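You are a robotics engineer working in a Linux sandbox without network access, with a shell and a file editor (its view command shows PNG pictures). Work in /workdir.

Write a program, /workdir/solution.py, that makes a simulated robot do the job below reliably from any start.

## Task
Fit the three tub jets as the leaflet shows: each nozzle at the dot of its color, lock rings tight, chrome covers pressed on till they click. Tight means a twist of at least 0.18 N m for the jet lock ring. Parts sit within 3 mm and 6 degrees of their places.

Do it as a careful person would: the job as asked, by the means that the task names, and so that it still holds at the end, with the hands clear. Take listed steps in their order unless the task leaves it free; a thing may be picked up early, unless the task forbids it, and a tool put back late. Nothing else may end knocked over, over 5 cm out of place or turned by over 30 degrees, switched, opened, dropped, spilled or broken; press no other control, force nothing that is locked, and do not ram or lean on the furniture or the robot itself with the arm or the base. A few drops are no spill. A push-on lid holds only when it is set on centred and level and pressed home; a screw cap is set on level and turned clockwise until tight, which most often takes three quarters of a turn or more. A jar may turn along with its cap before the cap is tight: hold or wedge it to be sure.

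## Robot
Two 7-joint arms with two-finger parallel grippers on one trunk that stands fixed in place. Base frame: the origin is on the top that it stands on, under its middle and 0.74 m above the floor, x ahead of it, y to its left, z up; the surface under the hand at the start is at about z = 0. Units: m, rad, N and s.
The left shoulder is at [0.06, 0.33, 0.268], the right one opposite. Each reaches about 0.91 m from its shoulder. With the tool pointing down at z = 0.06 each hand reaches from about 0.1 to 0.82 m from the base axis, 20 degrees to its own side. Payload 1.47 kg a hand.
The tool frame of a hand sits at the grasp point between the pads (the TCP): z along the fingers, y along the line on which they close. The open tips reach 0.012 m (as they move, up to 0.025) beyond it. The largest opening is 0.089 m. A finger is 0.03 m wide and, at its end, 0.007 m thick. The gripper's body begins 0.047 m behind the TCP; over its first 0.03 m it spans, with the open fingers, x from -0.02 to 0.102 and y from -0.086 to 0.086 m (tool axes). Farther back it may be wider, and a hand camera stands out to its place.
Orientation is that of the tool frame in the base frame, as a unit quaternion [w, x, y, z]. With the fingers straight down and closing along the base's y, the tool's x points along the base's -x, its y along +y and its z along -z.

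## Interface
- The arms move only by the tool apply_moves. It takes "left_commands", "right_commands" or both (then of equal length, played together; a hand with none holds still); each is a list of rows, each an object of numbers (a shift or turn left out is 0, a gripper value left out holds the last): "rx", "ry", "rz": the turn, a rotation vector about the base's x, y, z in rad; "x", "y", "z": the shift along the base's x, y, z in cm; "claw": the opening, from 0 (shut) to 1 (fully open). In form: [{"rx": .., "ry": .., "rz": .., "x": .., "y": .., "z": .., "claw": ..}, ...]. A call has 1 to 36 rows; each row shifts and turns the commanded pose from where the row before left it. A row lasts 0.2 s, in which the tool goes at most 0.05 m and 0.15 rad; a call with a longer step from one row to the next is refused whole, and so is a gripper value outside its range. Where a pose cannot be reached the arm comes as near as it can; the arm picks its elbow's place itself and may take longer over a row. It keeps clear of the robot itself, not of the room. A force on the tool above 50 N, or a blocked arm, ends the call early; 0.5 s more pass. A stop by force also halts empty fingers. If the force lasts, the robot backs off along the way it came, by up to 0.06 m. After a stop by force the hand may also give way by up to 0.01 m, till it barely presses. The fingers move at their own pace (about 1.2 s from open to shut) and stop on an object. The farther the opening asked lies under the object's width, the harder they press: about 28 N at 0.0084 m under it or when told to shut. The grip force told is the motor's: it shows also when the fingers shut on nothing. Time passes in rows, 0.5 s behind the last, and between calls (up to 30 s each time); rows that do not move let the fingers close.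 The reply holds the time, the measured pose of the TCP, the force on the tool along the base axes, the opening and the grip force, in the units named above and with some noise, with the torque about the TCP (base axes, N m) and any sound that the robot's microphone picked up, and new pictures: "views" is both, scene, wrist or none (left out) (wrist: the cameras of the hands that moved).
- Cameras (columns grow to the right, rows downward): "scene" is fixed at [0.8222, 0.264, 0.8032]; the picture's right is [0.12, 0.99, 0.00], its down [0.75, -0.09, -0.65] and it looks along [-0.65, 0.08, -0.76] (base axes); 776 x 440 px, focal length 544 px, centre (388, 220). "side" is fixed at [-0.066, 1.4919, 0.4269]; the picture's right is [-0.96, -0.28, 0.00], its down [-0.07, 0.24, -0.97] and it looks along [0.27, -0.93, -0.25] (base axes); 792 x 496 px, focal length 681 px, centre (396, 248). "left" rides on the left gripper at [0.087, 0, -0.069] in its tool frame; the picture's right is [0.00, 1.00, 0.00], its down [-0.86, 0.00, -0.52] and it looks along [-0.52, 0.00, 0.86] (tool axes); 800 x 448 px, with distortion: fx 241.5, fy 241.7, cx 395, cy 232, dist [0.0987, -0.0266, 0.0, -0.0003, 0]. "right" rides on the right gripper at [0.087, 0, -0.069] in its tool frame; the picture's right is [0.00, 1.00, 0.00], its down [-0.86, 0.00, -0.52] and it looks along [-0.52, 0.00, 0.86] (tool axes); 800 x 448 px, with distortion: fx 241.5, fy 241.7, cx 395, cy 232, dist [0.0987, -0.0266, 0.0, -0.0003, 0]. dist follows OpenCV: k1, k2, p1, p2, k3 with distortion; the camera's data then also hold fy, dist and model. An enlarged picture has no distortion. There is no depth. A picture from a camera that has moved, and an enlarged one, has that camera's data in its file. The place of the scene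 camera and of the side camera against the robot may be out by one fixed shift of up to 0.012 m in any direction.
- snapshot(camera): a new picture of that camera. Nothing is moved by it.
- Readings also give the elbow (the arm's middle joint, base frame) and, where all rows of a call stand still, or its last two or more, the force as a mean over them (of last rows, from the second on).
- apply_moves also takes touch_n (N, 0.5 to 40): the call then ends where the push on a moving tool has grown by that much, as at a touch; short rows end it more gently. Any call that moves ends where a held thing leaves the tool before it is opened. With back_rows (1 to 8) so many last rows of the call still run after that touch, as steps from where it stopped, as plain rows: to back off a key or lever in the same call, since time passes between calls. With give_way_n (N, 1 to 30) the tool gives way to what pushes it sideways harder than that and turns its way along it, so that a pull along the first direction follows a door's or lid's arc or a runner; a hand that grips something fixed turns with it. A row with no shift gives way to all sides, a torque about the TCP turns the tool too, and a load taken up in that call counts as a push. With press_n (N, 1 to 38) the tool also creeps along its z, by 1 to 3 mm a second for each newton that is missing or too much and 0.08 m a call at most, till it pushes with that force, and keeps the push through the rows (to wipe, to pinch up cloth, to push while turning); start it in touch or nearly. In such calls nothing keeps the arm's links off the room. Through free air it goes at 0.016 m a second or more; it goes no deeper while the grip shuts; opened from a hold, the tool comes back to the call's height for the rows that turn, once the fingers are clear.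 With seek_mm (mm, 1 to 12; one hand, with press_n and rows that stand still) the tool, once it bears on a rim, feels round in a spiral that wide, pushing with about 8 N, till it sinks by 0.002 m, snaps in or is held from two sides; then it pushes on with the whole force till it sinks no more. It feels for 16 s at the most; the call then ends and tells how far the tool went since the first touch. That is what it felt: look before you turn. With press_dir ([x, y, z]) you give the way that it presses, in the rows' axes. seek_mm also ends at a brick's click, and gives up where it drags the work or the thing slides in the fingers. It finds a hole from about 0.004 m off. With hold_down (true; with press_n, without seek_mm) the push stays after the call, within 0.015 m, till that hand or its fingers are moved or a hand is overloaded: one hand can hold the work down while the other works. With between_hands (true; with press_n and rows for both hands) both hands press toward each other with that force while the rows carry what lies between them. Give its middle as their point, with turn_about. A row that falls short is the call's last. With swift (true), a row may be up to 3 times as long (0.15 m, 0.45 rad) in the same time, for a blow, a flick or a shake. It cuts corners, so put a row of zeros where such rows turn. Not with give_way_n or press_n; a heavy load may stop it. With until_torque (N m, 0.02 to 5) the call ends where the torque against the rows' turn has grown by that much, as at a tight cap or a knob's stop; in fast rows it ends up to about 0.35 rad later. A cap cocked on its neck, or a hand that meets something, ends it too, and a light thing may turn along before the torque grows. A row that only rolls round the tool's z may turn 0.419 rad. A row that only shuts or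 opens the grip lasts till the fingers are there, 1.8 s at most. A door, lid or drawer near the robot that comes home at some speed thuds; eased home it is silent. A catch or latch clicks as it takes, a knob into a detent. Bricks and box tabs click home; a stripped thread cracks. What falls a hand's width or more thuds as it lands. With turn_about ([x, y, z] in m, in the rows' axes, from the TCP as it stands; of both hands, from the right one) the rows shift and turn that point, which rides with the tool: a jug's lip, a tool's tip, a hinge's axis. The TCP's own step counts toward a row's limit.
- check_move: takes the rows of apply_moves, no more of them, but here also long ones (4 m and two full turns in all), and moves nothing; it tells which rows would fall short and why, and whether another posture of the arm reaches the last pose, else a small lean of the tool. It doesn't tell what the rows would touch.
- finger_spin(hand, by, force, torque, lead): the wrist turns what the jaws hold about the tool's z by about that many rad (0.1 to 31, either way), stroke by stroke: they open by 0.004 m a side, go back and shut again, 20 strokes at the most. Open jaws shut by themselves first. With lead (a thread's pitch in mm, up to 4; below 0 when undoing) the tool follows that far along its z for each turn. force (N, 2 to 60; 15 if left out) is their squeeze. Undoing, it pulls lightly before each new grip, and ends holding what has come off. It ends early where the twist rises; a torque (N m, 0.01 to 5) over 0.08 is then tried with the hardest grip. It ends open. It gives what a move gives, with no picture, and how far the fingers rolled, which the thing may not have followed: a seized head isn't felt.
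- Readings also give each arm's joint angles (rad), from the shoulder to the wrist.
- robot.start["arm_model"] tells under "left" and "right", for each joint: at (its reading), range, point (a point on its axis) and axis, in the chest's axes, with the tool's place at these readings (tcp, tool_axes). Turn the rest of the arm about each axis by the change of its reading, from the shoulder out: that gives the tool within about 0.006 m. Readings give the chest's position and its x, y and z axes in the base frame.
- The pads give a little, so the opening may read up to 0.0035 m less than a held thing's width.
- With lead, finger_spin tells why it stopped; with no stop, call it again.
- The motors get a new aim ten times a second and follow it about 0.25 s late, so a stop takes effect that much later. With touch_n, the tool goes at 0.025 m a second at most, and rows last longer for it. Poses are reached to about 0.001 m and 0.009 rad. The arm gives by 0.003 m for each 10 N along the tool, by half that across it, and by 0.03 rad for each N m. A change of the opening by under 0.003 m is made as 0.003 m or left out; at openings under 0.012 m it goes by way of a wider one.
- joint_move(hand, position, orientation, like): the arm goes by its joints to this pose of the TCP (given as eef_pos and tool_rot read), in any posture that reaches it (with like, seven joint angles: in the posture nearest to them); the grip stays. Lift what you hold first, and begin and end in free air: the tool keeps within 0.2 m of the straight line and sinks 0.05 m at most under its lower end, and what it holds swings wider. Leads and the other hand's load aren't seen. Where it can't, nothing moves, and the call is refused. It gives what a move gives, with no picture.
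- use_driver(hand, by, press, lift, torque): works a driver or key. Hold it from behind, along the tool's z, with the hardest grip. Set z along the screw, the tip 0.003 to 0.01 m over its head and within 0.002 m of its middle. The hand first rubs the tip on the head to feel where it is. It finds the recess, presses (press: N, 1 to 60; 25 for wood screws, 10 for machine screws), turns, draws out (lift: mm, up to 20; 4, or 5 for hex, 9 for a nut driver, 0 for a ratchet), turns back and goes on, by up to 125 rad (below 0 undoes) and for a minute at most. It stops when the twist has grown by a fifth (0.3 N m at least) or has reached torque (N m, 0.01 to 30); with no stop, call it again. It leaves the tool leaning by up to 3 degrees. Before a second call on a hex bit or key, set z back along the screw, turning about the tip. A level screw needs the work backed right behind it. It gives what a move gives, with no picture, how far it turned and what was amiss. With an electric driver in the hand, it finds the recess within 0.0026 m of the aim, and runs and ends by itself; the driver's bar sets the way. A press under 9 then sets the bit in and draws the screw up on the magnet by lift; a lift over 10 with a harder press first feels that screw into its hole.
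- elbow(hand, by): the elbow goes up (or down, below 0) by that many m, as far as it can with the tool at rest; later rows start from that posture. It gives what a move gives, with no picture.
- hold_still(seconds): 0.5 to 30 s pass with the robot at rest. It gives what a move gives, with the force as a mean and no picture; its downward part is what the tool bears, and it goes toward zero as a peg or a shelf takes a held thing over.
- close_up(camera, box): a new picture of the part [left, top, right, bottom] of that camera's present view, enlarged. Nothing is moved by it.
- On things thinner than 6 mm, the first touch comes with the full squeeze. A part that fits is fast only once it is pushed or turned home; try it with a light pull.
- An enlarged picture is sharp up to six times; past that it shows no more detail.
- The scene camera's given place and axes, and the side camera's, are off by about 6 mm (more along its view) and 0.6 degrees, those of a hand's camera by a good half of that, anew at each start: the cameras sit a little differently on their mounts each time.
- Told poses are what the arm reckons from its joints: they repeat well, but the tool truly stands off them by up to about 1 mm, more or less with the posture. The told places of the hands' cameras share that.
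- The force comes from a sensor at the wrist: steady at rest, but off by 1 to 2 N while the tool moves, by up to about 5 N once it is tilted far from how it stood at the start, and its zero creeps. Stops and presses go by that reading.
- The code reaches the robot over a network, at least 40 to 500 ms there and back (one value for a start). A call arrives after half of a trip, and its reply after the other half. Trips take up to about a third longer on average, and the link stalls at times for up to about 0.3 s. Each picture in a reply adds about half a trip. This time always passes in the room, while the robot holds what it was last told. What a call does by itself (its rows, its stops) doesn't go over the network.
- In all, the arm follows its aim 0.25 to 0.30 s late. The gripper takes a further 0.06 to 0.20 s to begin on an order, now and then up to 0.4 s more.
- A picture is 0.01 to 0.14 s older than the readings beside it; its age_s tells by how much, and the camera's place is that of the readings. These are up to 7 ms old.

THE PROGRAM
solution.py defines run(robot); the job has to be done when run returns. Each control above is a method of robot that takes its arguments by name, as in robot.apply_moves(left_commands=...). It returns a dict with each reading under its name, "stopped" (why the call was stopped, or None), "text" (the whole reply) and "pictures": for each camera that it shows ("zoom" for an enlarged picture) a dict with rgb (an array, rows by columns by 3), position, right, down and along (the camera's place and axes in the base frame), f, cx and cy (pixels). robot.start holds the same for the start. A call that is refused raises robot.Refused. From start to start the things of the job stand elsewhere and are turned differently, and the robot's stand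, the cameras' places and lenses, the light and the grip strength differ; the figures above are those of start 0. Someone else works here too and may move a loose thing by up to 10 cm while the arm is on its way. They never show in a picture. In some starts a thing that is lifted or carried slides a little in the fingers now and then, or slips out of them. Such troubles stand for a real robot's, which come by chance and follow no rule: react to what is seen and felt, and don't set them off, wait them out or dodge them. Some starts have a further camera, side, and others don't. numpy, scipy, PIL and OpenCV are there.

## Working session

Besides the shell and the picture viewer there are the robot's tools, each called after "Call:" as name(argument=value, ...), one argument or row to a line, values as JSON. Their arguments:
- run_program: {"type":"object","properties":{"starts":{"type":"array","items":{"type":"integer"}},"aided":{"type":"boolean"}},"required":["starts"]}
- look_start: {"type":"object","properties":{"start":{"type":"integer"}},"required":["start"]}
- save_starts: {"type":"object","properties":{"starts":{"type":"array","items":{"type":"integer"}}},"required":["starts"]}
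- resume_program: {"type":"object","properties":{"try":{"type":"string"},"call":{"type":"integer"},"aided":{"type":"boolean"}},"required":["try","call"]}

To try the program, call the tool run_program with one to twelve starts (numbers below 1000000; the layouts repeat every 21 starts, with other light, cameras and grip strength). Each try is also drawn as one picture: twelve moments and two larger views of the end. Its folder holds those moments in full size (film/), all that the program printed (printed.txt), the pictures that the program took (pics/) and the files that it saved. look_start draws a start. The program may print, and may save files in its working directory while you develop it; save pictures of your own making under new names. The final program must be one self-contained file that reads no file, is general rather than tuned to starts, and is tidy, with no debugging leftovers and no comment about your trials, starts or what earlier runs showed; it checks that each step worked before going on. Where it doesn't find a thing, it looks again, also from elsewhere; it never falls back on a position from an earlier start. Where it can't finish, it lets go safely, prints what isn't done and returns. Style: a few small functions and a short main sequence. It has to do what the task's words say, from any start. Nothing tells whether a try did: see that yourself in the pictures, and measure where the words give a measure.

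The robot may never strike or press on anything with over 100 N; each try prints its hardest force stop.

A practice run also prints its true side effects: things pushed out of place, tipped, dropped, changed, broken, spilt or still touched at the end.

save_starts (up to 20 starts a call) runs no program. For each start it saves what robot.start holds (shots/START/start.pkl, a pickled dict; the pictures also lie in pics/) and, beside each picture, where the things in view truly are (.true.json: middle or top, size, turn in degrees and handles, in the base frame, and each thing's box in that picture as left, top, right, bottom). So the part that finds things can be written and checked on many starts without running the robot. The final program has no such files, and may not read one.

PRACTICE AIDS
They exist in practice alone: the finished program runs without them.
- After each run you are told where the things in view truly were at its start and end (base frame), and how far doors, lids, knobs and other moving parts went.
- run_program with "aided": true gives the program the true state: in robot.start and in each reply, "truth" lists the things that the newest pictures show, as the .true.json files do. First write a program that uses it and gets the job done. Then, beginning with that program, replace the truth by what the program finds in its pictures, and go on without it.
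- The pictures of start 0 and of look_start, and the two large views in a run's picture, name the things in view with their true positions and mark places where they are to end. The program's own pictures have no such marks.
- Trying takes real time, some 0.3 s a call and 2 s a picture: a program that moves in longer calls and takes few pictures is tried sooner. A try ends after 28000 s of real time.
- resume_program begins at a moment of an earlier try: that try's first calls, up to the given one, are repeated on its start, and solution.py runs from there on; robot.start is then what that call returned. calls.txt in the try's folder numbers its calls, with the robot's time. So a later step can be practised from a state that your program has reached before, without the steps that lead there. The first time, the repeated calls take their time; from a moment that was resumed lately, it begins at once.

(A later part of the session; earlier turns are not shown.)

Call:
run_program(
  starts=[100,101,102,103,104,105,106,107,108,109,110,111],
)

```text
start 100: the program ran to its end; ended at 1112 s after 450 calls; force stops 0; side effects: none; picture: runs/050_start100/film.png
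truly, at the start (base frame, m): blue jet nozzle middle [0.212, 0.765, 0.028], turned -131.0 degrees; jet gasket middle [0.213, 0.135, 0.017], turned -90.0 degrees; yellow jet nozzle middle [0.187, 0.6, 0.035], turned -125.0 degrees; jet gasket middle [0.258, 0.05, 0.017], turned -90.0 degrees; grey jet nozzle middle [0.327, 0.595, 0.035], turned 125.0 degrees; jet gasket middle [0.303, 0.135, 0.017], turned -90.0 degrees; jet lock ring middle [0.403, 0.6, 0.015], turned -90.0 degrees; chrome jet cover middle [0.37, 0.303, 0.021], turned 103.0 degrees; jet lock ring middle [0.435, 0.524, 0.015], turned 49.0 degrees; chrome jet cover middle [0.416, 0.199, 0.021], turned -43.0 degrees; jet lock ring middle [0.436, 0.433, 0.015], turned -62.0 degrees; chrome jet cover middle [0.405, 0.069, 0.021], turned 163.0 degrees; jet panel middle [0.253, 0.35, 0.039], turned -90.0 degrees
truly, at the end (base frame, m): blue jet nozzle middle [0.253, 0.451, 0.067], turned -123.0 degrees; jet gasket middle [0.254, 0.452, 0.059], turned -1.0 degrees; yellow jet nozzle middle [0.252, 0.351, 0.067], turned -129.0 degrees; jet gasket middle [0.253, 0.251, 0.059], turned -55.0 degrees; grey jet nozzle middle [0.253, 0.251, 0.067], turned 108.0 degrees; jet gasket middle [0.253, 0.351, 0.059], turned -27.0 degrees; jet lock ring middle [0.252, 0.251, 0.069], turned -115.0 degrees; chrome jet cover middle [0.253, 0.451, 0.071], turned 180.0 degrees; jet lock ring middle [0.253, 0.351, 0.069], turned 43.0 degrees; chrome jet cover middle [0.253, 0.351, 0.071], turned 30.0 degrees; jet lock ring middle [0.253, 0.451, 0.069], turned -45.0 degrees; chrome jet cover middle [0.253, 0.251, 0.071], turned -134.0 degrees; jet panel middle [0.253, 0.351, 0.039], turned -90.0 degrees; tub jets board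 middle [0.328, 0.35, 0.007], turned -90.0 degrees; teal pajama top middle [0.31, -0.228, 0.022], its own corners (two of the hem, then the upper outer ends) [[0.333, -0.279, 0.003], [0.304, -0.224, 0.002], [0.372, -0.196, 0.001], [0.195, -0.272, 0.002]], the middle of its top edge [0.275, -0.183, 0.002], 22% lying open; tub jets leaflet middle [0.6, 0.35, 0.133], turned -90.0 degrees

start 101: the program ran to its end; ended at 1050 s after 492 calls; force stops 0; side effects: none; picture: runs/050_start101/film.png
truly, at the start (base frame, m): blue jet nozzle middle [0.304, 0.756, 0.028], turned 101.0 degrees; jet gasket middle [0.213, 0.135, 0.017], turned -90.0 degrees; yellow jet nozzle middle [0.209, 0.544, 0.035], turned 122.0 degrees; jet gasket middle [0.258, 0.05, 0.017], turned -90.0 degrees; grey jet nozzle middle [0.267, 0.594, 0.035], turned 110.0 degrees; jet gasket middle [0.303, 0.135, 0.017], turned -90.0 degrees; jet lock ring middle [0.419, 0.581, 0.015], turned 84.0 degrees; chrome jet cover middle [0.429, 0.266, 0.021], turned 165.0 degrees; jet lock ring middle [0.403, 0.515, 0.015], turned -90.0 degrees; chrome jet cover middle [0.382, 0.16, 0.021], turned -98.0 degrees; jet lock ring middle [0.403, 0.43, 0.015], turned -90.0 degrees; chrome jet cover middle [0.424, 0.075, 0.021], turned -87.0 degrees; tub jets leaflet middle [0.6, 0.35, 0.133], turned -90.0 degrees; jet panel middle [0.253, 0.35, 0.039], turned -90.0 degrees; tub jets board middle [0.328, 0.35, 0.007], turned -90.0 degrees; teal pajama top middle [0.31, -0.228, 0.022], its own corners (two of the hem, then the upper outer ends) [[0.333, -0.279, 0.003], [0.304, -0.224, 0.002], [0.372, -0.196, 0.001], [0.195, -0.272, 0.002]], the middle of its top edge [0.275, -0.183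, 0.002], 22% lying open
truly, at the end (base frame, m): blue jet nozzle middle [0.253, 0.45, 0.067], turned 120.0 degrees; jet gasket middle [0.253, 0.25, 0.059], turned -67.0 degrees; yellow jet nozzle middle [0.253, 0.35, 0.067], turned 94.0 degrees; jet gasket middle [0.254, 0.451, 0.059], turned -1.0 degrees; grey jet nozzle middle [0.253, 0.25, 0.067], turned 84.0 degrees; jet gasket middle [0.253, 0.351, 0.059], turned -38.0 degrees; jet lock ring middle [0.253, 0.45, 0.069], turned 122.0 degrees; chrome jet cover middle [0.253, 0.35, 0.071], turned -103.0 degrees; jet lock ring middle [0.253, 0.35, 0.069], turned -86.0 degrees; chrome jet cover middle [0.253, 0.25, 0.071], turned -44.0 degrees; jet lock ring middle [0.253, 0.25, 0.069], turned -91.0 degrees; chrome jet cover middle [0.253, 0.45, 0.071], turned 32.0 degrees; jet panel middle [0.253, 0.35, 0.039], turned -90.0 degrees; tub jets board middle [0.328, 0.35, 0.007], turned -90.0 degrees; teal pajama top middle [0.31, -0.228, 0.022], its own corners (two of the hem, then the upper outer ends) [[0.333, -0.279, 0.003], [0.304, -0.224, 0.002], [0.372, -0.196, 0.001], [0.195, -0.272, 0.002]], the middle of its top edge [0.275, -0.183, 0.002], 22% lying open; tub jets leaflet middle [0.6, 0.35, 0.133], turned -90.0 degrees

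start 102: the program ran to its end; ended at 985 s after 441 calls; force stops 0; side effects: none; picture: runs/050_start102/film.png
truly, at the start (base frame, m): blue jet nozzle middle [0.229, 0.617, 0.035], turned 51.0 degrees; jet gasket middle [0.213, 0.135, 0.017], turned -90.0 degrees; yellow jet nozzle middle [0.116, 0.603, 0.028], turned 140.0 degrees; jet gasket middle [0.258, 0.05, 0.017], turned -90.0 degrees; grey jet nozzle middle [0.221, 0.547, 0.035], turned -27.0 degrees; jet gasket middle [0.303, 0.135, 0.017], turned -90.0 degrees; jet lock ring middle [0.403, 0.6, 0.015], turned -90.0 degrees; chrome jet cover middle [0.365, 0.289, 0.021], turned -99.0 degrees; jet lock ring middle [0.418, 0.518, 0.015], turned -61.0 degrees; chrome jet cover middle [0.417, 0.167, 0.021], turned -164.0 degrees; jet lock ring middle [0.403, 0.43, 0.015], turned -90.0 degrees; chrome jet cover middle [0.416, 0.074, 0.021], turned 32.0 degrees; teal pajama top middle [0.31, -0.228, 0.022], its own corners (two of the hem, then the upper outer ends) [[0.333, -0.279, 0.003], [0.304, -0.224, 0.002], [0.372, -0.196, 0.001], [0.195, -0.272, 0.002]], the middle of its top edge [0.275, -0.183, 0.002], 22% lying open; folded pajama top middle [0.577, -0.264, 0.031], turned 1.0 degrees; folded pajama top middle [0.576, -0.256, 0.01], turned -1.0 degrees; tub jets leaflet middle [0.6, 0.35, 0.133], turned -90.0 degrees
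truly, at the end (base frame, m): blue jet nozzle middle [0.254, 0.45, 0.067], turned 70.0 degrees; jet gasket middle [0.254, 0.25, 0.059], turned -55.0 degrees; yellow jet nozzle middle [0.254, 0.349, 0.067], turned 114.0 degrees; jet gasket middle [0.255, 0.45, 0.059], turned 0.0 degrees; grey jet nozzle middle [0.254, 0.25, 0.067], turned -84.0 degrees; jet gasket middle [0.254, 0.35, 0.059], turned -27.0 degrees; jet lock ring middle [0.254, 0.45, 0.069], turned -71.0 degrees; chrome jet cover middle [0.254, 0.25, 0.071], turned -66.0 degrees; jet lock ring middle [0.254, 0.35, 0.069], turned -49.0 degrees; chrome jet cover middle [0.254, 0.35, 0.071], turned -90.0 degrees; jet lock ring middle [0.254, 0.25, 0.069], turned -90.0 degrees; chrome jet cover middle [0.254, 0.45, 0.071], turned 150.0 degrees; jet panel middle [0.254, 0.35, 0.039], turned -90.0 degrees; tub jets board middle [0.328, 0.35, 0.007], turned -90.0 degrees; teal pajama top middle [0.31, -0.228, 0.022], its own corners (two of the hem, then the upper outer ends) [[0.333, -0.279, 0.003], [0.304, -0.224, 0.002], [0.372, -0.196, 0.001], [0.195, -0.272, 0.002]], the middle of its top edge [0.275, -0.183, 0.002], 22% lying open; tub jets leaflet middle [0.6, 0.35, 0.133], turned -90.0 degrees

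start 103: the program ran to its end; ended at 1267 s after 606 calls; force stops 0; side effects: none; picture: runs/050_start103/film.png
truly, at the start (base frame, m): blue jet nozzle middle [0.276, 0.752, 0.014], turned -5.0 degrees; jet gasket middle [0.213, 0.135, 0.017], turned -90.0 degrees; yellow jet nozzle middle [0.117, 0.508, 0.014], turned -92.0 degrees; jet gasket middle [0.258, 0.05, 0.017], turned -90.0 degrees; grey jet nozzle middle [0.308, 0.602, 0.035], turned -79.0 degrees; jet gasket middle [0.303, 0.135, 0.017], turned -90.0 degrees; jet lock ring middle [0.405, 0.573, 0.015], turned -78.0 degrees; chrome jet cover middle [0.443, 0.279, 0.021], turned -31.0 degrees; jet lock ring middle [0.397, 0.497, 0.015], turned 85.0 degrees; chrome jet cover middle [0.403, 0.19, 0.021], turned -90.0 degrees; jet lock ring middle [0.394, 0.414, 0.015], turned 0.0 degrees; chrome jet cover middle [0.414, 0.059, 0.021], turned -38.0 degrees; jet panel middle [0.253, 0.35, 0.039], turned -90.0 degrees; tub jets board middle [0.328, 0.35, 0.007], turned -90.0 degrees; tub jets leaflet middle [0.6, 0.35, 0.133], turned -90.0 degrees; teal pajama top middle [0.31, -0.228, 0.022], its own corners (two of the hem, then the upper outer ends) [[0.333, -0.279, 0.003], [0.304, -0.224, 0.002], [0.372, -0.196, 0.001], [0.195, -0.272, 0.002]], the middle of its top edge [0.275, -0.183, 0.002], 22% lying open
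truly, at the end (base frame, m): blue jet nozzle middle [0.252, 0.451, 0.067], turned -147.0 degrees; jet gasket middle [0.253, 0.251, 0.059], turned -55.0 degrees; yellow jet nozzle middle [0.253, 0.351, 0.067], turned -100.0 degrees; jet gasket middle [0.253, 0.451, 0.059], turned -1.0 degrees; grey jet nozzle middle [0.253, 0.251, 0.067], turned -105.0 degrees; jet gasket middle [0.253, 0.351, 0.06], turned -38.0 degrees; jet lock ring middle [0.253, 0.351, 0.069], turned -70.0 degrees; chrome jet cover middle [0.253, 0.351, 0.071], turned 74.0 degrees; jet lock ring middle [0.253, 0.451, 0.069], turned 129.0 degrees; chrome jet cover middle [0.253, 0.251, 0.071], turned -40.0 degrees; jet lock ring middle [0.253, 0.251, 0.069], turned 5.0 degrees; chrome jet cover middle [0.253, 0.451, 0.071], turned 78.0 degrees; jet panel middle [0.253, 0.351, 0.039], turned -90.0 degrees; tub jets board middle [0.328, 0.35, 0.007], turned -90.0 degrees; teal pajama top middle [0.31, -0.228, 0.022], its own corners (two of the hem, then the upper outer ends) [[0.333, -0.279, 0.003], [0.304, -0.224, 0.002], [0.372, -0.196, 0.001], [0.195, -0.272, 0.002]], the middle of its top edge [0.275, -0.183, 0.002], 22% lying open; tub jets leaflet middle [0.6, 0.35, 0.133], turned -90.0 degrees

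start 104: the program ran to its end; ended at 1180 s after 466 calls; force stops 0; side effects: none; picture: runs/050_start104/film.png
truly, at the start (base frame, m): blue jet nozzle middle [0.356, 0.659, 0.028], turned 39.0 degrees; jet gasket middle [0.213, 0.035, 0.017], turned -90.0 degrees; yellow jet nozzle middle [0.243, 0.446, 0.035], turned -46.0 degrees; jet gasket middle [0.258, -0.05, 0.017], turned -90.0 degrees; grey jet nozzle middle [0.324, 0.475, 0.035], turned -90.0 degrees; jet gasket middle [0.303, 0.035, 0.017], turned -90.0 degrees; jet lock ring middle [0.403, 0.5, 0.015], turned -90.0 degrees; chrome jet cover middle [0.443, 0.2, 0.021], turned 154.0 degrees; jet lock ring middle [0.414, 0.43, 0.015], turned 165.0 degrees; chrome jet cover middle [0.417, 0.084, 0.021], turned -121.0 degrees; jet lock ring middle [0.428, 0.338, 0.015], turned 31.0 degrees; chrome jet cover middle [0.437, -0.004, 0.021], turned -165.0 degrees; jet panel middle [0.253, 0.25, 0.039], turned -90.0 degrees; tub jets leaflet middle [0.6, 0.25, 0.133], turned -90.0 degrees; tub jets board middle [0.328, 0.25, 0.007], turned -90.0 degrees
truly, at the end (base frame, m): blue jet nozzle middle [0.253, 0.351, 0.067], turned 41.0 degrees; jet gasket middle [0.253, 0.351, 0.059], turned -27.0 degrees; yellow jet nozzle middle [0.253, 0.25, 0.067], turned -111.0 degrees; jet gasket middle [0.253, 0.15, 0.059], turned -76.0 degrees; grey jet nozzle middle [0.253, 0.151, 0.067], turned -116.0 degrees; jet gasket middle [0.253, 0.251, 0.06], turned -66.0 degrees; jet lock ring middle [0.252, 0.151, 0.069], turned -126.0 degrees; chrome jet cover middle [0.253, 0.351, 0.071], turned -99.0 degrees; jet lock ring middle [0.252, 0.251, 0.069], turned 126.0 degrees; chrome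 jet cover middle [0.252, 0.251, 0.071], turned -67.0 degrees; jet lock ring middle [0.252, 0.351, 0.069], turned -14.0 degrees; chrome jet cover middle [0.253, 0.151, 0.071], turned -121.0 degrees; jet panel middle [0.252, 0.251, 0.039], turned -90.0 degrees; tub jets board middle [0.328, 0.25, 0.007], turned -90.0 degrees; teal pajama top middle [0.31, -0.328, 0.022], its own corners (two of the hem, then the upper outer ends) [[0.333, -0.379, 0.003], [0.304, -0.324, 0.002], [0.372, -0.296, 0.001], [0.195, -0.372, 0.002]], the middle of its top edge [0.275, -0.283, 0.002], 22% lying open; tub jets leaflet middle [0.6, 0.25, 0.133], turned -90.0 degrees

start 105: the program ran to its end; ended at 1076 s after 487 calls; force stops 0; side effects: none; picture: runs/050_start105/film.png
truly, at the start (base frame, m): blue jet nozzle middle [0.22, 0.669, 0.035], turned -157.0 degrees; jet gasket middle [0.213, 0.135, 0.017], turned -90.0 degrees; yellow jet nozzle middle [0.161, 0.568, 0.035], turned 11.0 degrees; jet gasket middle [0.258, 0.05, 0.017], turned -90.0 degrees; grey jet nozzle middle [0.257, 0.575, 0.035], turned 31.0 degrees; jet gasket middle [0.303, 0.135, 0.017], turned -90.0 degrees; jet lock ring middle [0.429, 0.598, 0.015], turned -170.0 degrees; chrome jet cover middle [0.382, 0.286, 0.021], turned 135.0 degrees; jet lock ring middle [0.427, 0.499, 0.015], turned 41.0 degrees; chrome jet cover middle [0.408, 0.16, 0.021], turned -16.0 degrees; jet lock ring middle [0.409, 0.407, 0.015], turned -1.0 degrees; chrome jet cover middle [0.408, 0.04, 0.021], turned -62.0 degrees; jet panel middle [0.253, 0.35, 0.039], turned -90.0 degrees; folded pajama top middle [0.577, -0.264, 0.031], turned 1.0 degrees; tub jets board middle [0.328, 0.35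, 0.007], turned -90.0 degrees; folded pajama top middle [0.576, -0.256, 0.01], turned -1.0 degrees
truly, at the end (base frame, m): blue jet nozzle middle [0.252, 0.45, 0.067], turned -138.0 degrees; jet gasket middle [0.253, 0.249, 0.06], turned -66.0 degrees; yellow jet nozzle middle [0.252, 0.35, 0.067], turned -6.0 degrees; jet gasket middle [0.253, 0.451, 0.059], turned 0.0 degrees; grey jet nozzle middle [0.253, 0.249, 0.067], turned 1.0 degrees; jet gasket middle [0.253, 0.35, 0.059], turned -37.0 degrees; jet lock ring middle [0.252, 0.45, 0.069], turned -141.0 degrees; chrome jet cover middle [0.253, 0.25, 0.071], turned 168.0 degrees; jet lock ring middle [0.252, 0.35, 0.069], turned 64.0 degrees; chrome jet cover middle [0.253, 0.35, 0.071], turned 66.0 degrees; jet lock ring middle [0.253, 0.25, 0.069], turned 9.0 degrees; chrome jet cover middle [0.252, 0.45, 0.071], turned 77.0 degrees; jet panel middle [0.252, 0.35, 0.039], turned -90.0 degrees; tub jets board middle [0.328, 0.35, 0.007], turned -90.0 degrees; teal pajama top middle [0.31, -0.228, 0.022], its own corners (two of the hem, then the upper outer ends) [[0.333, -0.279, 0.003], [0.304, -0.224, 0.002], [0.372, -0.196, 0.001], [0.195, -0.272, 0.002]], the middle of its top edge [0.275, -0.183, 0.002], 22% lying open; tub jets leaflet middle [0.6, 0.35, 0.133], turned -90.0 degrees

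start 106: the program ran to its end; ended at 1018 s after 473 calls; force stops 0; side effects: none; picture: runs/050_start106/film.png
truly, at the start (base frame, m): blue jet nozzle middle [0.325, 0.674, 0.035], turned 29.0 degrees; jet gasket middle [0.213, 0.135, 0.017], turned -90.0 degrees; yellow jet nozzle middle [0.116, 0.491, 0.028], turned -71.0 degrees; jet gasket middle [0.258, 0.05, 0.017], turned -90.0 degrees; grey jet nozzle middle [0.277, 0.546, 0.035], turned -32.0 degrees; jet gasket middle [0.303, 0.135, 0.017], turned -90.0 degrees; jet lock ring middle [0.433, 0.604, 0.015], turned -178.0 degrees; chrome jet cover middle [0.393, 0.301, 0.021], turned -173.0 degrees; jet lock ring middle [0.361, 0.505, 0.015], turned -132.0 degrees; chrome jet cover middle [0.366, 0.205, 0.021], turned -75.0 degrees; jet lock ring middle [0.403, 0.43, 0.015], turned -90.0 degrees; chrome jet cover middle [0.423, 0.019, 0.021], turned 159.0 degrees; jet panel middle [0.253, 0.35, 0.039], turned -90.0 degrees; tub jets board middle [0.328, 0.35, 0.007], turned -90.0 degrees; teal pajama top middle [0.31, -0.228, 0.022], its own corners (two of the hem, then the upper outer ends) [[0.333, -0.279, 0.003], [0.304, -0.224, 0.002], [0.372, -0.196, 0.001], [0.195, -0.272, 0.002]], the middle of its top edge [0.275, -0.183, 0.002], 22% lying open; tub jets leaflet middle [0.6, 0.35, 0.133], turned -90.0 degrees
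truly, at the end (base frame, m): blue jet nozzle middle [0.253, 0.45, 0.067], turned 55.0 degrees; jet gasket middle [0.253, 0.249, 0.059], turned -67.0 degrees; yellow jet nozzle middle [0.253, 0.35, 0.067], turned -89.0 degrees; jet gasket middle [0.253, 0.45, 0.059], turned -1.0 degrees; grey jet nozzle middle [0.253, 0.25, 0.067], turned -89.0 degrees; jet gasket middle [0.254, 0.35, 0.059], turned -39.0 degrees; jet lock ring middle [0.253, 0.45, 0.069], turned -150.0 degrees; chrome jet cover middle [0.253, 0.25, 0.071], turned -149.0 degrees; jet lock ring middle [0.253, 0.35, 0.069], turned -113.0 degrees; chrome jet cover middle [0.253, 0.35, 0.071], turned 17.0 degrees; jet lock ring middle [0.253, 0.25, 0.069], turned -88.0 degrees; chrome jet cover middle [0.253, 0.45, 0.071], turned -84.0 degrees; jet panel middle [0.253, 0.35, 0.039], turned -90.0 degrees; tub jets board middle [0.328, 0.35, 0.007], turned -90.0 degrees; teal pajama top middle [0.31, -0.228, 0.022], its own corners (two of the hem, then the upper outer ends) [[0.333, -0.279, 0.003], [0.304, -0.224, 0.002], [0.372, -0.196, 0.001], [0.195, -0.272, 0.002]], the middle of its top edge [0.275, -0.183, 0.002], 22% lying open; tub jets leaflet middle [0.6, 0.35, 0.133], turned -90.0 degrees

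start 107: the program ran to its end; ended at 1071 s after 510 calls; force stops 0; side effects: none; picture: runs/050_start107/film.png
truly, at the start (base frame, m): blue jet nozzle middle [0.241, 0.691, 0.035], turned -65.0 degrees; jet gasket middle [0.213, 0.135, 0.017], turned -90.0 degrees; yellow jet nozzle middle [0.218, 0.575, 0.035], turned -90.0 degrees; jet gasket middle [0.258, 0.05, 0.017], turned -90.0 degrees; grey jet nozzle middle [0.27, 0.591, 0.035], turned 108.0 degrees; jet gasket middle [0.303, 0.135, 0.017], turned -90.0 degrees; jet lock ring middle [0.403, 0.6, 0.015], turned -90.0 degrees; chrome jet cover middle [0.403, 0.28, 0.021], turned -90.0 degrees; jet lock ring middle [0.434, 0.511, 0.015], turned -145.0 degrees; chrome jet cover middle [0.403, 0.19, 0.021], turned -90.0 degrees; jet lock ring middle [0.366, 0.411, 0.015], turned -130.0 degrees; chrome jet cover middle [0.375, 0.095, 0.021], turned 84.0 degrees; jet panel middle [0.253, 0.35, 0.039], turned -90.0 degrees; tub jets leaflet middle [0.6, 0.35, 0.133], turned -90.0 degrees; tub jets board middle [0.328, 0.35, 0.007], turned -90.0 degrees; teal pajama top middle [0.31, -0.228, 0.022], its own corners (two of the hem, then the upper outer ends) [[0.333, -0.279, 0.003], [0.304, -0.224, 0.002], [0.372, -0.196, 0.001], [0.195, -0.272, 0.002]], the middle of its top edge [0.275, -0.183, 0.002], 22% lying open
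truly, at the end (base frame, m): blue jet nozzle middle [0.252, 0.449, 0.067], turned -48.0 degrees; jet gasket middle [0.253, 0.249, 0.06], turned -67.0 degrees; yellow jet nozzle middle [0.252, 0.35, 0.067], turned -101.0 degrees; jet gasket middle [0.254, 0.45, 0.059], turned 0.0 degrees; grey jet nozzle middle [0.252, 0.25, 0.067], turned 81.0 degrees; jet gasket middle [0.253, 0.349, 0.059], turned -27.0 degrees; jet lock ring middle [0.253, 0.449, 0.069], turned -62.0 degrees; chrome jet cover middle [0.252, 0.249, 0.071], turned -57.0 degrees; jet lock ring middle [0.253, 0.349, 0.069], turned -143.0 degrees; chrome jet cover middle [0.253, 0.349, 0.071], turned -18.0 degrees; jet lock ring middle [0.252, 0.249, 0.07], turned -116.0 degrees; chrome jet cover middle [0.253, 0.45, 0.071], turned -159.0 degrees; jet panel middle [0.253, 0.349, 0.039], turned -90.0 degrees; tub jets board middle [0.328, 0.35, 0.007], turned -90.0 degrees; teal pajama top middle [0.31, -0.228, 0.022], its own corners (two of the hem, then the upper outer ends) [[0.333, -0.279, 0.003], [0.304, -0.224, 0.002], [0.372, -0.196, 0.001], [0.195, -0.272, 0.002]], the middle of its top edge [0.275, -0.183, 0.002], 22% lying open; tub jets leaflet middle [0.6, 0.35, 0.133], turned -90.0 degrees

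start 108: the program ran to its end; ended at 1042 s after 479 calls; force stops 0; side effects: none; picture: runs/050_start108/film.png
truly, at the start (base frame, m): blue jet nozzle middle [0.268, 0.575, 0.035], turned -179.0 degrees; jet gasket middle [0.213, 0.035, 0.017], turned -90.0 degrees; yellow jet nozzle middle [0.11, 0.499, 0.014], turned -85.0 degrees; jet gasket middle [0.258, -0.05, 0.017], turned -90.0 degrees; grey jet nozzle middle [0.265, 0.501, 0.035], turned 9.0 degrees; jet gasket middle [0.303, 0.035, 0.017], turned -90.0 degrees; jet lock ring middle [0.443, 0.498, 0.015], turned 42.0 degrees; chrome jet cover middle [0.424, 0.179, 0.021], turned -139.0 degrees; jet lock ring middle [0.403, 0.415, 0.015], turned -90.0 degrees; chrome jet cover middle [0.375, 0.09, 0.021], turned 170.0 degrees; jet lock ring middle [0.374, 0.33, 0.015], turned -111.0 degrees; chrome jet cover middle [0.436, -0.002, 0.021], turned -111.0 degrees; tub jets leaflet middle [0.6, 0.25, 0.133], turned -90.0 degrees; tub jets board middle [0.328, 0.25, 0.007], turned -90.0 degrees; jet panel middle [0.253, 0.25, 0.039], turned -90.0 degrees
truly, at the end (base frame, m): blue jet nozzle middle [0.253, 0.35, 0.067], turned -173.0 degrees; jet gasket middle [0.254, 0.35, 0.059], turned -38.0 degrees; yellow jet nozzle middle [0.253, 0.25, 0.067], turned -111.0 degrees; jet gasket middle [0.254, 0.25, 0.059], turned -55.0 degrees; grey jet nozzle middle [0.253, 0.15, 0.067], turned -27.0 degrees; jet gasket middle [0.253, 0.149, 0.06], turned -87.0 degrees; jet lock ring middle [0.253, 0.25, 0.069], turned 36.0 degrees; chrome jet cover middle [0.253, 0.35, 0.071], turned -67.0 degrees; jet lock ring middle [0.253, 0.15, 0.069], turned -115.0 degrees; chrome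 jet cover middle [0.253, 0.15, 0.071], turned -148.0 degrees; jet lock ring middle [0.253, 0.35, 0.069], turned -60.0 degrees; chrome jet cover middle [0.253, 0.25, 0.071], turned -48.0 degrees; jet panel middle [0.253, 0.25, 0.039], turned -90.0 degrees; tub jets board middle [0.328, 0.25, 0.007], turned -90.0 degrees; teal pajama top middle [0.31, -0.328, 0.022], its own corners (two of the hem, then the upper outer ends) [[0.333, -0.379, 0.003], [0.304, -0.324, 0.002], [0.372, -0.296, 0.001], [0.195, -0.372, 0.002]], the middle of its top edge [0.275, -0.283, 0.002], 22% lying open; tub jets leaflet middle [0.6, 0.25, 0.133], turned -90.0 degrees

start 109: the program ran to its end; ended at 1006 s after 459 calls; force stops 0; side effects: none; picture: runs/050_start109/film.png
truly, at the start (base frame, m): blue jet nozzle middle [0.317, 0.634, 0.035], turned -142.0 degrees; jet gasket middle [0.213, 0.135, 0.017], turned -90.0 degrees; yellow jet nozzle middle [0.226, 0.596, 0.035], turned -45.0 degrees; jet gasket middle [0.258, 0.05, 0.017], turned -90.0 degrees; grey jet nozzle middle [0.307, 0.58, 0.035], turned 31.0 degrees; jet gasket middle [0.303, 0.135, 0.017], turned -90.0 degrees; jet lock ring middle [0.403, 0.6, 0.015], turned -90.0 degrees; chrome jet cover middle [0.375, 0.293, 0.021], turned 8.0 degrees; jet lock ring middle [0.412, 0.516, 0.015], turned -90.0 degrees; chrome jet cover middle [0.431, 0.133, 0.021], turned -157.0 degrees; jet lock ring middle [0.403, 0.43, 0.015], turned -90.0 degrees; chrome jet cover middle [0.41, 0.042, 0.021], turned -21.0 degrees; jet panel middle [0.253, 0.35, 0.039], turned -90.0 degrees; tub jets leaflet middle [0.6, 0.35, 0.133], turned -90.0 degrees; teal pajama top middle [0.31, -0.228, 0.022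], its own corners (two of the hem, then the upper outer ends) [[0.333, -0.279, 0.003], [0.304, -0.224, 0.002], [0.372, -0.196, 0.001], [0.195, -0.272, 0.002]], the middle of its top edge [0.275, -0.183, 0.002], 22% lying open; tub jets board middle [0.328, 0.35, 0.007], turned -90.0 degrees
truly, at the end (base frame, m): blue jet nozzle middle [0.254, 0.45, 0.067], turned -113.0 degrees; jet gasket middle [0.254, 0.25, 0.059], turned -67.0 degrees; yellow jet nozzle middle [0.253, 0.35, 0.067], turned -54.0 degrees; jet gasket middle [0.254, 0.451, 0.059], turned -1.0 degrees; grey jet nozzle middle [0.254, 0.25, 0.067], turned 4.0 degrees; jet gasket middle [0.254, 0.35, 0.059], turned -27.0 degrees; jet lock ring middle [0.253, 0.45, 0.069], turned -60.0 degrees; chrome jet cover middle [0.254, 0.25, 0.071], turned 42.0 degrees; jet lock ring middle [0.253, 0.35, 0.069], turned -77.0 degrees; chrome jet cover middle [0.254, 0.35, 0.071], turned -76.0 degrees; jet lock ring middle [0.253, 0.25, 0.069], turned -101.0 degrees; chrome jet cover middle [0.254, 0.451, 0.071], turned 101.0 degrees; jet panel middle [0.253, 0.35, 0.039], turned -90.0 degrees; tub jets board middle [0.328, 0.35, 0.007], turned -90.0 degrees; teal pajama top middle [0.31, -0.228, 0.022], its own corners (two of the hem, then the upper outer ends) [[0.333, -0.279, 0.003], [0.304, -0.224, 0.002], [0.372, -0.196, 0.001], [0.195, -0.272, 0.002]], the middle of its top edge [0.275, -0.183, 0.002], 22% lying open; tub jets leaflet middle [0.6, 0.35, 0.133], turned -90.0 degrees

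start 110: the program ran to its end; ended at 1052 s after 495 calls; force stops 0; side effects: none; picture: runs/050_start110/film.png
truly, at the start (base frame, m): blue jet nozzle middle [0.236, 0.649, 0.035], turned -67.0 degrees; jet gasket middle [0.213, 0.135, 0.017], turned -90.0 degrees; yellow jet nozzle middle [0.164, 0.572, 0.035], turned -150.0 degrees; jet gasket middle [0.258, 0.05, 0.017], turned -90.0 degrees; grey jet nozzle middle [0.259, 0.581, 0.035], turned -176.0 degrees; jet gasket middle [0.303, 0.135, 0.017], turned -90.0 degrees; jet lock ring middle [0.403, 0.6, 0.015], turned -90.0 degrees; chrome jet cover middle [0.435, 0.303, 0.021], turned 44.0 degrees; jet lock ring middle [0.434, 0.529, 0.015], turned -137.0 degrees; chrome jet cover middle [0.371, 0.196, 0.021], turned -175.0 degrees; jet lock ring middle [0.418, 0.398, 0.015], turned -91.0 degrees; chrome jet cover middle [0.417, 0.079, 0.021], turned -155.0 degrees; jet panel middle [0.253, 0.35, 0.039], turned -90.0 degrees; tub jets board middle [0.328, 0.35, 0.007], turned -90.0 degrees; tub jets leaflet middle [0.601, 0.352, 0.133], turned -90.0 degrees; teal pajama top middle [0.31, -0.228, 0.022], its own corners (two of the hem, then the upper outer ends) [[0.333, -0.279, 0.003], [0.304, -0.224, 0.002], [0.372, -0.196, 0.001], [0.195, -0.272, 0.002]], the middle of its top edge [0.275, -0.183, 0.002], 22% lying open
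truly, at the end (base frame, m): blue jet nozzle middle [0.252, 0.45, 0.067], turned -50.0 degrees; jet gasket middle [0.253, 0.251, 0.059], turned -55.0 degrees; yellow jet nozzle middle [0.253, 0.351, 0.067], turned -171.0 degrees; jet gasket middle [0.253, 0.451, 0.06], turned 0.0 degrees; grey jet nozzle middle [0.253, 0.25, 0.067], turned 158.0 degrees; jet gasket middle [0.253, 0.351, 0.059], turned -26.0 degrees; jet lock ring middle [0.252, 0.451, 0.069], turned -76.0 degrees; chrome jet cover middle [0.253, 0.351, 0.071], turned 146.0 degrees; jet lock ring middle [0.252, 0.351, 0.069], turned -148.0 degrees; chrome jet cover middle [0.253, 0.251, 0.071], turned -132.0 degrees; jet lock ring middle [0.253, 0.251, 0.069], turned -80.0 degrees; chrome jet cover middle [0.252, 0.451, 0.071], turned -35.0 degrees; jet panel middle [0.252, 0.351, 0.039], turned -90.0 degrees; tub jets board middle [0.328, 0.35, 0.007], turned -90.0 degrees; teal pajama top middle [0.31, -0.228, 0.022], its own corners (two of the hem, then the upper outer ends) [[0.333, -0.279, 0.003], [0.304, -0.224, 0.002], [0.372, -0.196, 0.001], [0.195, -0.272, 0.002]], the middle of its top edge [0.275, -0.183, 0.002], 22% lying open; tub jets leaflet middle [0.601, 0.352, 0.133], turned -90.0 degrees

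start 111: the program ran to its end; ended at 1102 s after 476 calls; force stops 0; side effects: none; picture: runs/050_start111/film.png
truly, at the start (base frame, m): blue jet nozzle middle [0.195, 0.656, 0.035], turned 29.0 degrees; jet gasket middle [0.213, 0.135, 0.017], turned -90.0 degrees; yellow jet nozzle middle [0.108, 0.438, 0.028], turned 43.0 degrees; jet gasket middle [0.258, 0.05, 0.017], turned -90.0 degrees; grey jet nozzle middle [0.196, 0.564, 0.035], turned -50.0 degrees; jet gasket middle [0.303, 0.135, 0.017], turned -90.0 degrees; jet lock ring middle [0.403, 0.6, 0.015], turned -90.0 degrees; chrome jet cover middle [0.403, 0.28, 0.021], turned -90.0 degrees; jet lock ring middle [0.368, 0.53, 0.015], turned 172.0 degrees; chrome jet cover middle [0.403, 0.19, 0.021], turned -90.0 degrees; jet lock ring middle [0.361, 0.404, 0.015], turned 3.0 degrees; chrome jet cover middle [0.378, 0.075, 0.021], turned -137.0 degrees; jet panel middle [0.253, 0.35, 0.039], turned -90.0 degrees; tub jets board middle [0.328, 0.35, 0.007], turned -90.0 degrees; tub jets leaflet middle [0.6, 0.35, 0.133], turned -90.0 degrees; teal pajama top middle [0.31, -0.228, 0.022], its own corners (two of the hem, then the upper outer ends) [[0.333, -0.279, 0.003], [0.304, -0.224, 0.002], [0.372, -0.196, 0.001], [0.195, -0.272, 0.002]], the middle of its top edge [0.275, -0.183, 0.002], 22% lying open
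truly, at the end (base frame, m): blue jet nozzle middle [0.253, 0.451, 0.067], turned 35.0 degrees; jet gasket middle [0.254, 0.25, 0.059], turned -66.0 degrees; yellow jet nozzle middle [0.253, 0.35, 0.067], turned 28.0 degrees; jet gasket middle [0.254, 0.451, 0.059], turned -1.0 degrees; grey jet nozzle middle [0.253, 0.251, 0.067], turned -89.0 degrees; jet gasket middle [0.254, 0.351, 0.059], turned -38.0 degrees; jet lock ring middle [0.253, 0.45, 0.069], turned -56.0 degrees; chrome jet cover middle [0.253, 0.25, 0.071], turned -58.0 degrees; jet lock ring middle [0.253, 0.35, 0.069], turned -176.0 degrees; chrome jet cover middle [0.253, 0.35, 0.071], turned -18.0 degrees; jet lock ring middle [0.253, 0.25, 0.069], turned 8.0 degrees; chrome jet cover middle [0.253, 0.451, 0.071], turned -20.0 degrees; jet panel middle [0.253, 0.35, 0.039], turned -90.0 degrees; tub jets board middle [0.328, 0.35, 0.007], turned -90.0 degrees; teal pajama top middle [0.31, -0.228, 0.022], its own corners (two of the hem, then the upper outer ends) [[0.333, -0.279, 0.003], [0.304, -0.224, 0.002], [0.372, -0.196, 0.001], [0.195, -0.272, 0.002]], the middle of its top edge [0.275, -0.183, 0.002], 22% lying open; tub jets leaflet middle [0.6, 0.35, 0.133], turned -90.0 degrees
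```

```bash
cd /workdir && python3 dev/sum.py 050 | cut -c1-400 | head -60; grep -l -i -E "left the tool|leaves the tool|thud" runs/050_*/log.txt | head; grep -i -h -o -E ".{0,60}(left the tool|thud|slip|slid).{0,80}" runs/050_*/log.txt | head -30
```

```text
050_start100 1112.1s | @0: scanx7 | blue gasket@108: centrex1
050_start101 1049.9s | @0: scanx12 | yellow nozzle@66: easex2 | grey gasket@120: centrex1 | blue gasket@223: centrex1 | blue cover@456: scanx4 popx1 snap, snapx1
050_start102 984.7s | @0: scanx7 | blue nozzle@82: easex2 | blue ring@305: takex2
050_start103 1266.7s | @0: scanx12 | yellow nozzle@66: stand_upx2 takex3 put_downx2 | blue nozzle@132: scanx6 stand_upx4 takex5 put_downx3 easex2 | grey ring@353: fingex2 | yellow ring@401: takex2 fingex2 | blue ring@463: scanx4 | blue cover@564: scanx7
050_start104 1179.7s | @0: scanx9 | blue gasket@113: centrex1 | grey cover@427: easex3
050_start105 1076.1s | @0: scanx10 | grey nozzle@37: easex2 | yellow gasket@156: centrex1 | blue cover@430: scanx4 takex2 set_onx2 thudx1 NOSETx1
050_start106 1018.4s | @0: scanx10 | grey gasket@114: centrex1 | grey cover@370: takex2 | blue cover@437: scanx4
050_start107 1070.8s | @0: scanx10 | grey gasket@115: centrex1 | yellow gasket@180: takex2 set_onx2 thudx1 NOSETx1 | blue gasket@245: centrex1
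050_start108 1041.4s | yellow nozzle@74: stand_upx2 takex3 put_downx2 | blue gasket@140: scanx5 | grey cover@409: easex3
050_start109 1005.7s | @0: scanx5 | grey gasket@104: centrex1 | yellow cover@390: scanx6
050_start110 1052.2s | @0: scanx15 | grey gasket@124: centrex1 | yellow gasket@188: centrex1
050_start111 1101.7s | @0: scanx14 | grey nozzle@45: easex2 | yellow gasket@165: centrex1 | blue cover@438: easex3
runs/050_start100/log.txt
runs/050_start103/log.txt
runs/050_start104/log.txt
runs/050_start105/log.txt
runs/050_start106/log.txt
runs/050_start107/log.txt
runs/050_start108/log.txt
runs/050_start109/log.txt
runs/050_start110/log.txt
runs/050_start111/log.txt
24 ff=0.1 F=[-0.1, 0.0, -1.0] Tz=0.01 row 2: the held thing left the tool 
0.0 ff=16.1 F=[0.7, 0.1, 0.2] Tz=0.04 row 2: the held thing left the tool 
0225 ff=0.0 F=[1.3, 0.0, -0.3] Tz=0.0 row 2: the held thing left the tool 
 ff=1.1 F=[-0.4, -0.2, -1.0] Tz=-0.01 row 2: the held thing left the tool 
66 ff=1.1 F=[-0.2, -0.2, -0.4] Tz=0.0 row 5: the held thing left the tool {'heard': 'thud'}
241 ff=0.1 F=[-0.4, 0.0, -0.6] Tz=0.0 row 2: the held thing left the tool 
9 ff=0.0 F=[0.7, -0.5, -0.6] Tz=-0.01 row 2: the held thing left the tool 
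0339 ff=0.0 F=[0.0, 0.2, -0.2] Tz=0.0 row 2: the held thing left the tool {'heard': 'thud'}
44 ff=0.0 F=[0.3, 0.9, -0.5] Tz=-0.01 row 2: the held thing left the tool 
0237 ff=0.1 F=[0.0, 0.4, -0.2] Tz=0.0 row 2: the held thing left the tool 
44 ff=0.0 F=[0.0, 0.8, -0.5] Tz=-0.01 row 2: the held thing left the tool 
0221 ff=0.1 F=[0.0, -0.3, 0.2] Tz=0.0 row 2: the held thing left the tool 
22 ff=0.0 F=[0.4, 0.4, -0.4] Tz=-0.01 row 2: the held thing left the tool 
36 ff=0.1 F=[0.9, 0.4, -0.6] Tz=-0.02 row 2: the held thing left the tool 
```

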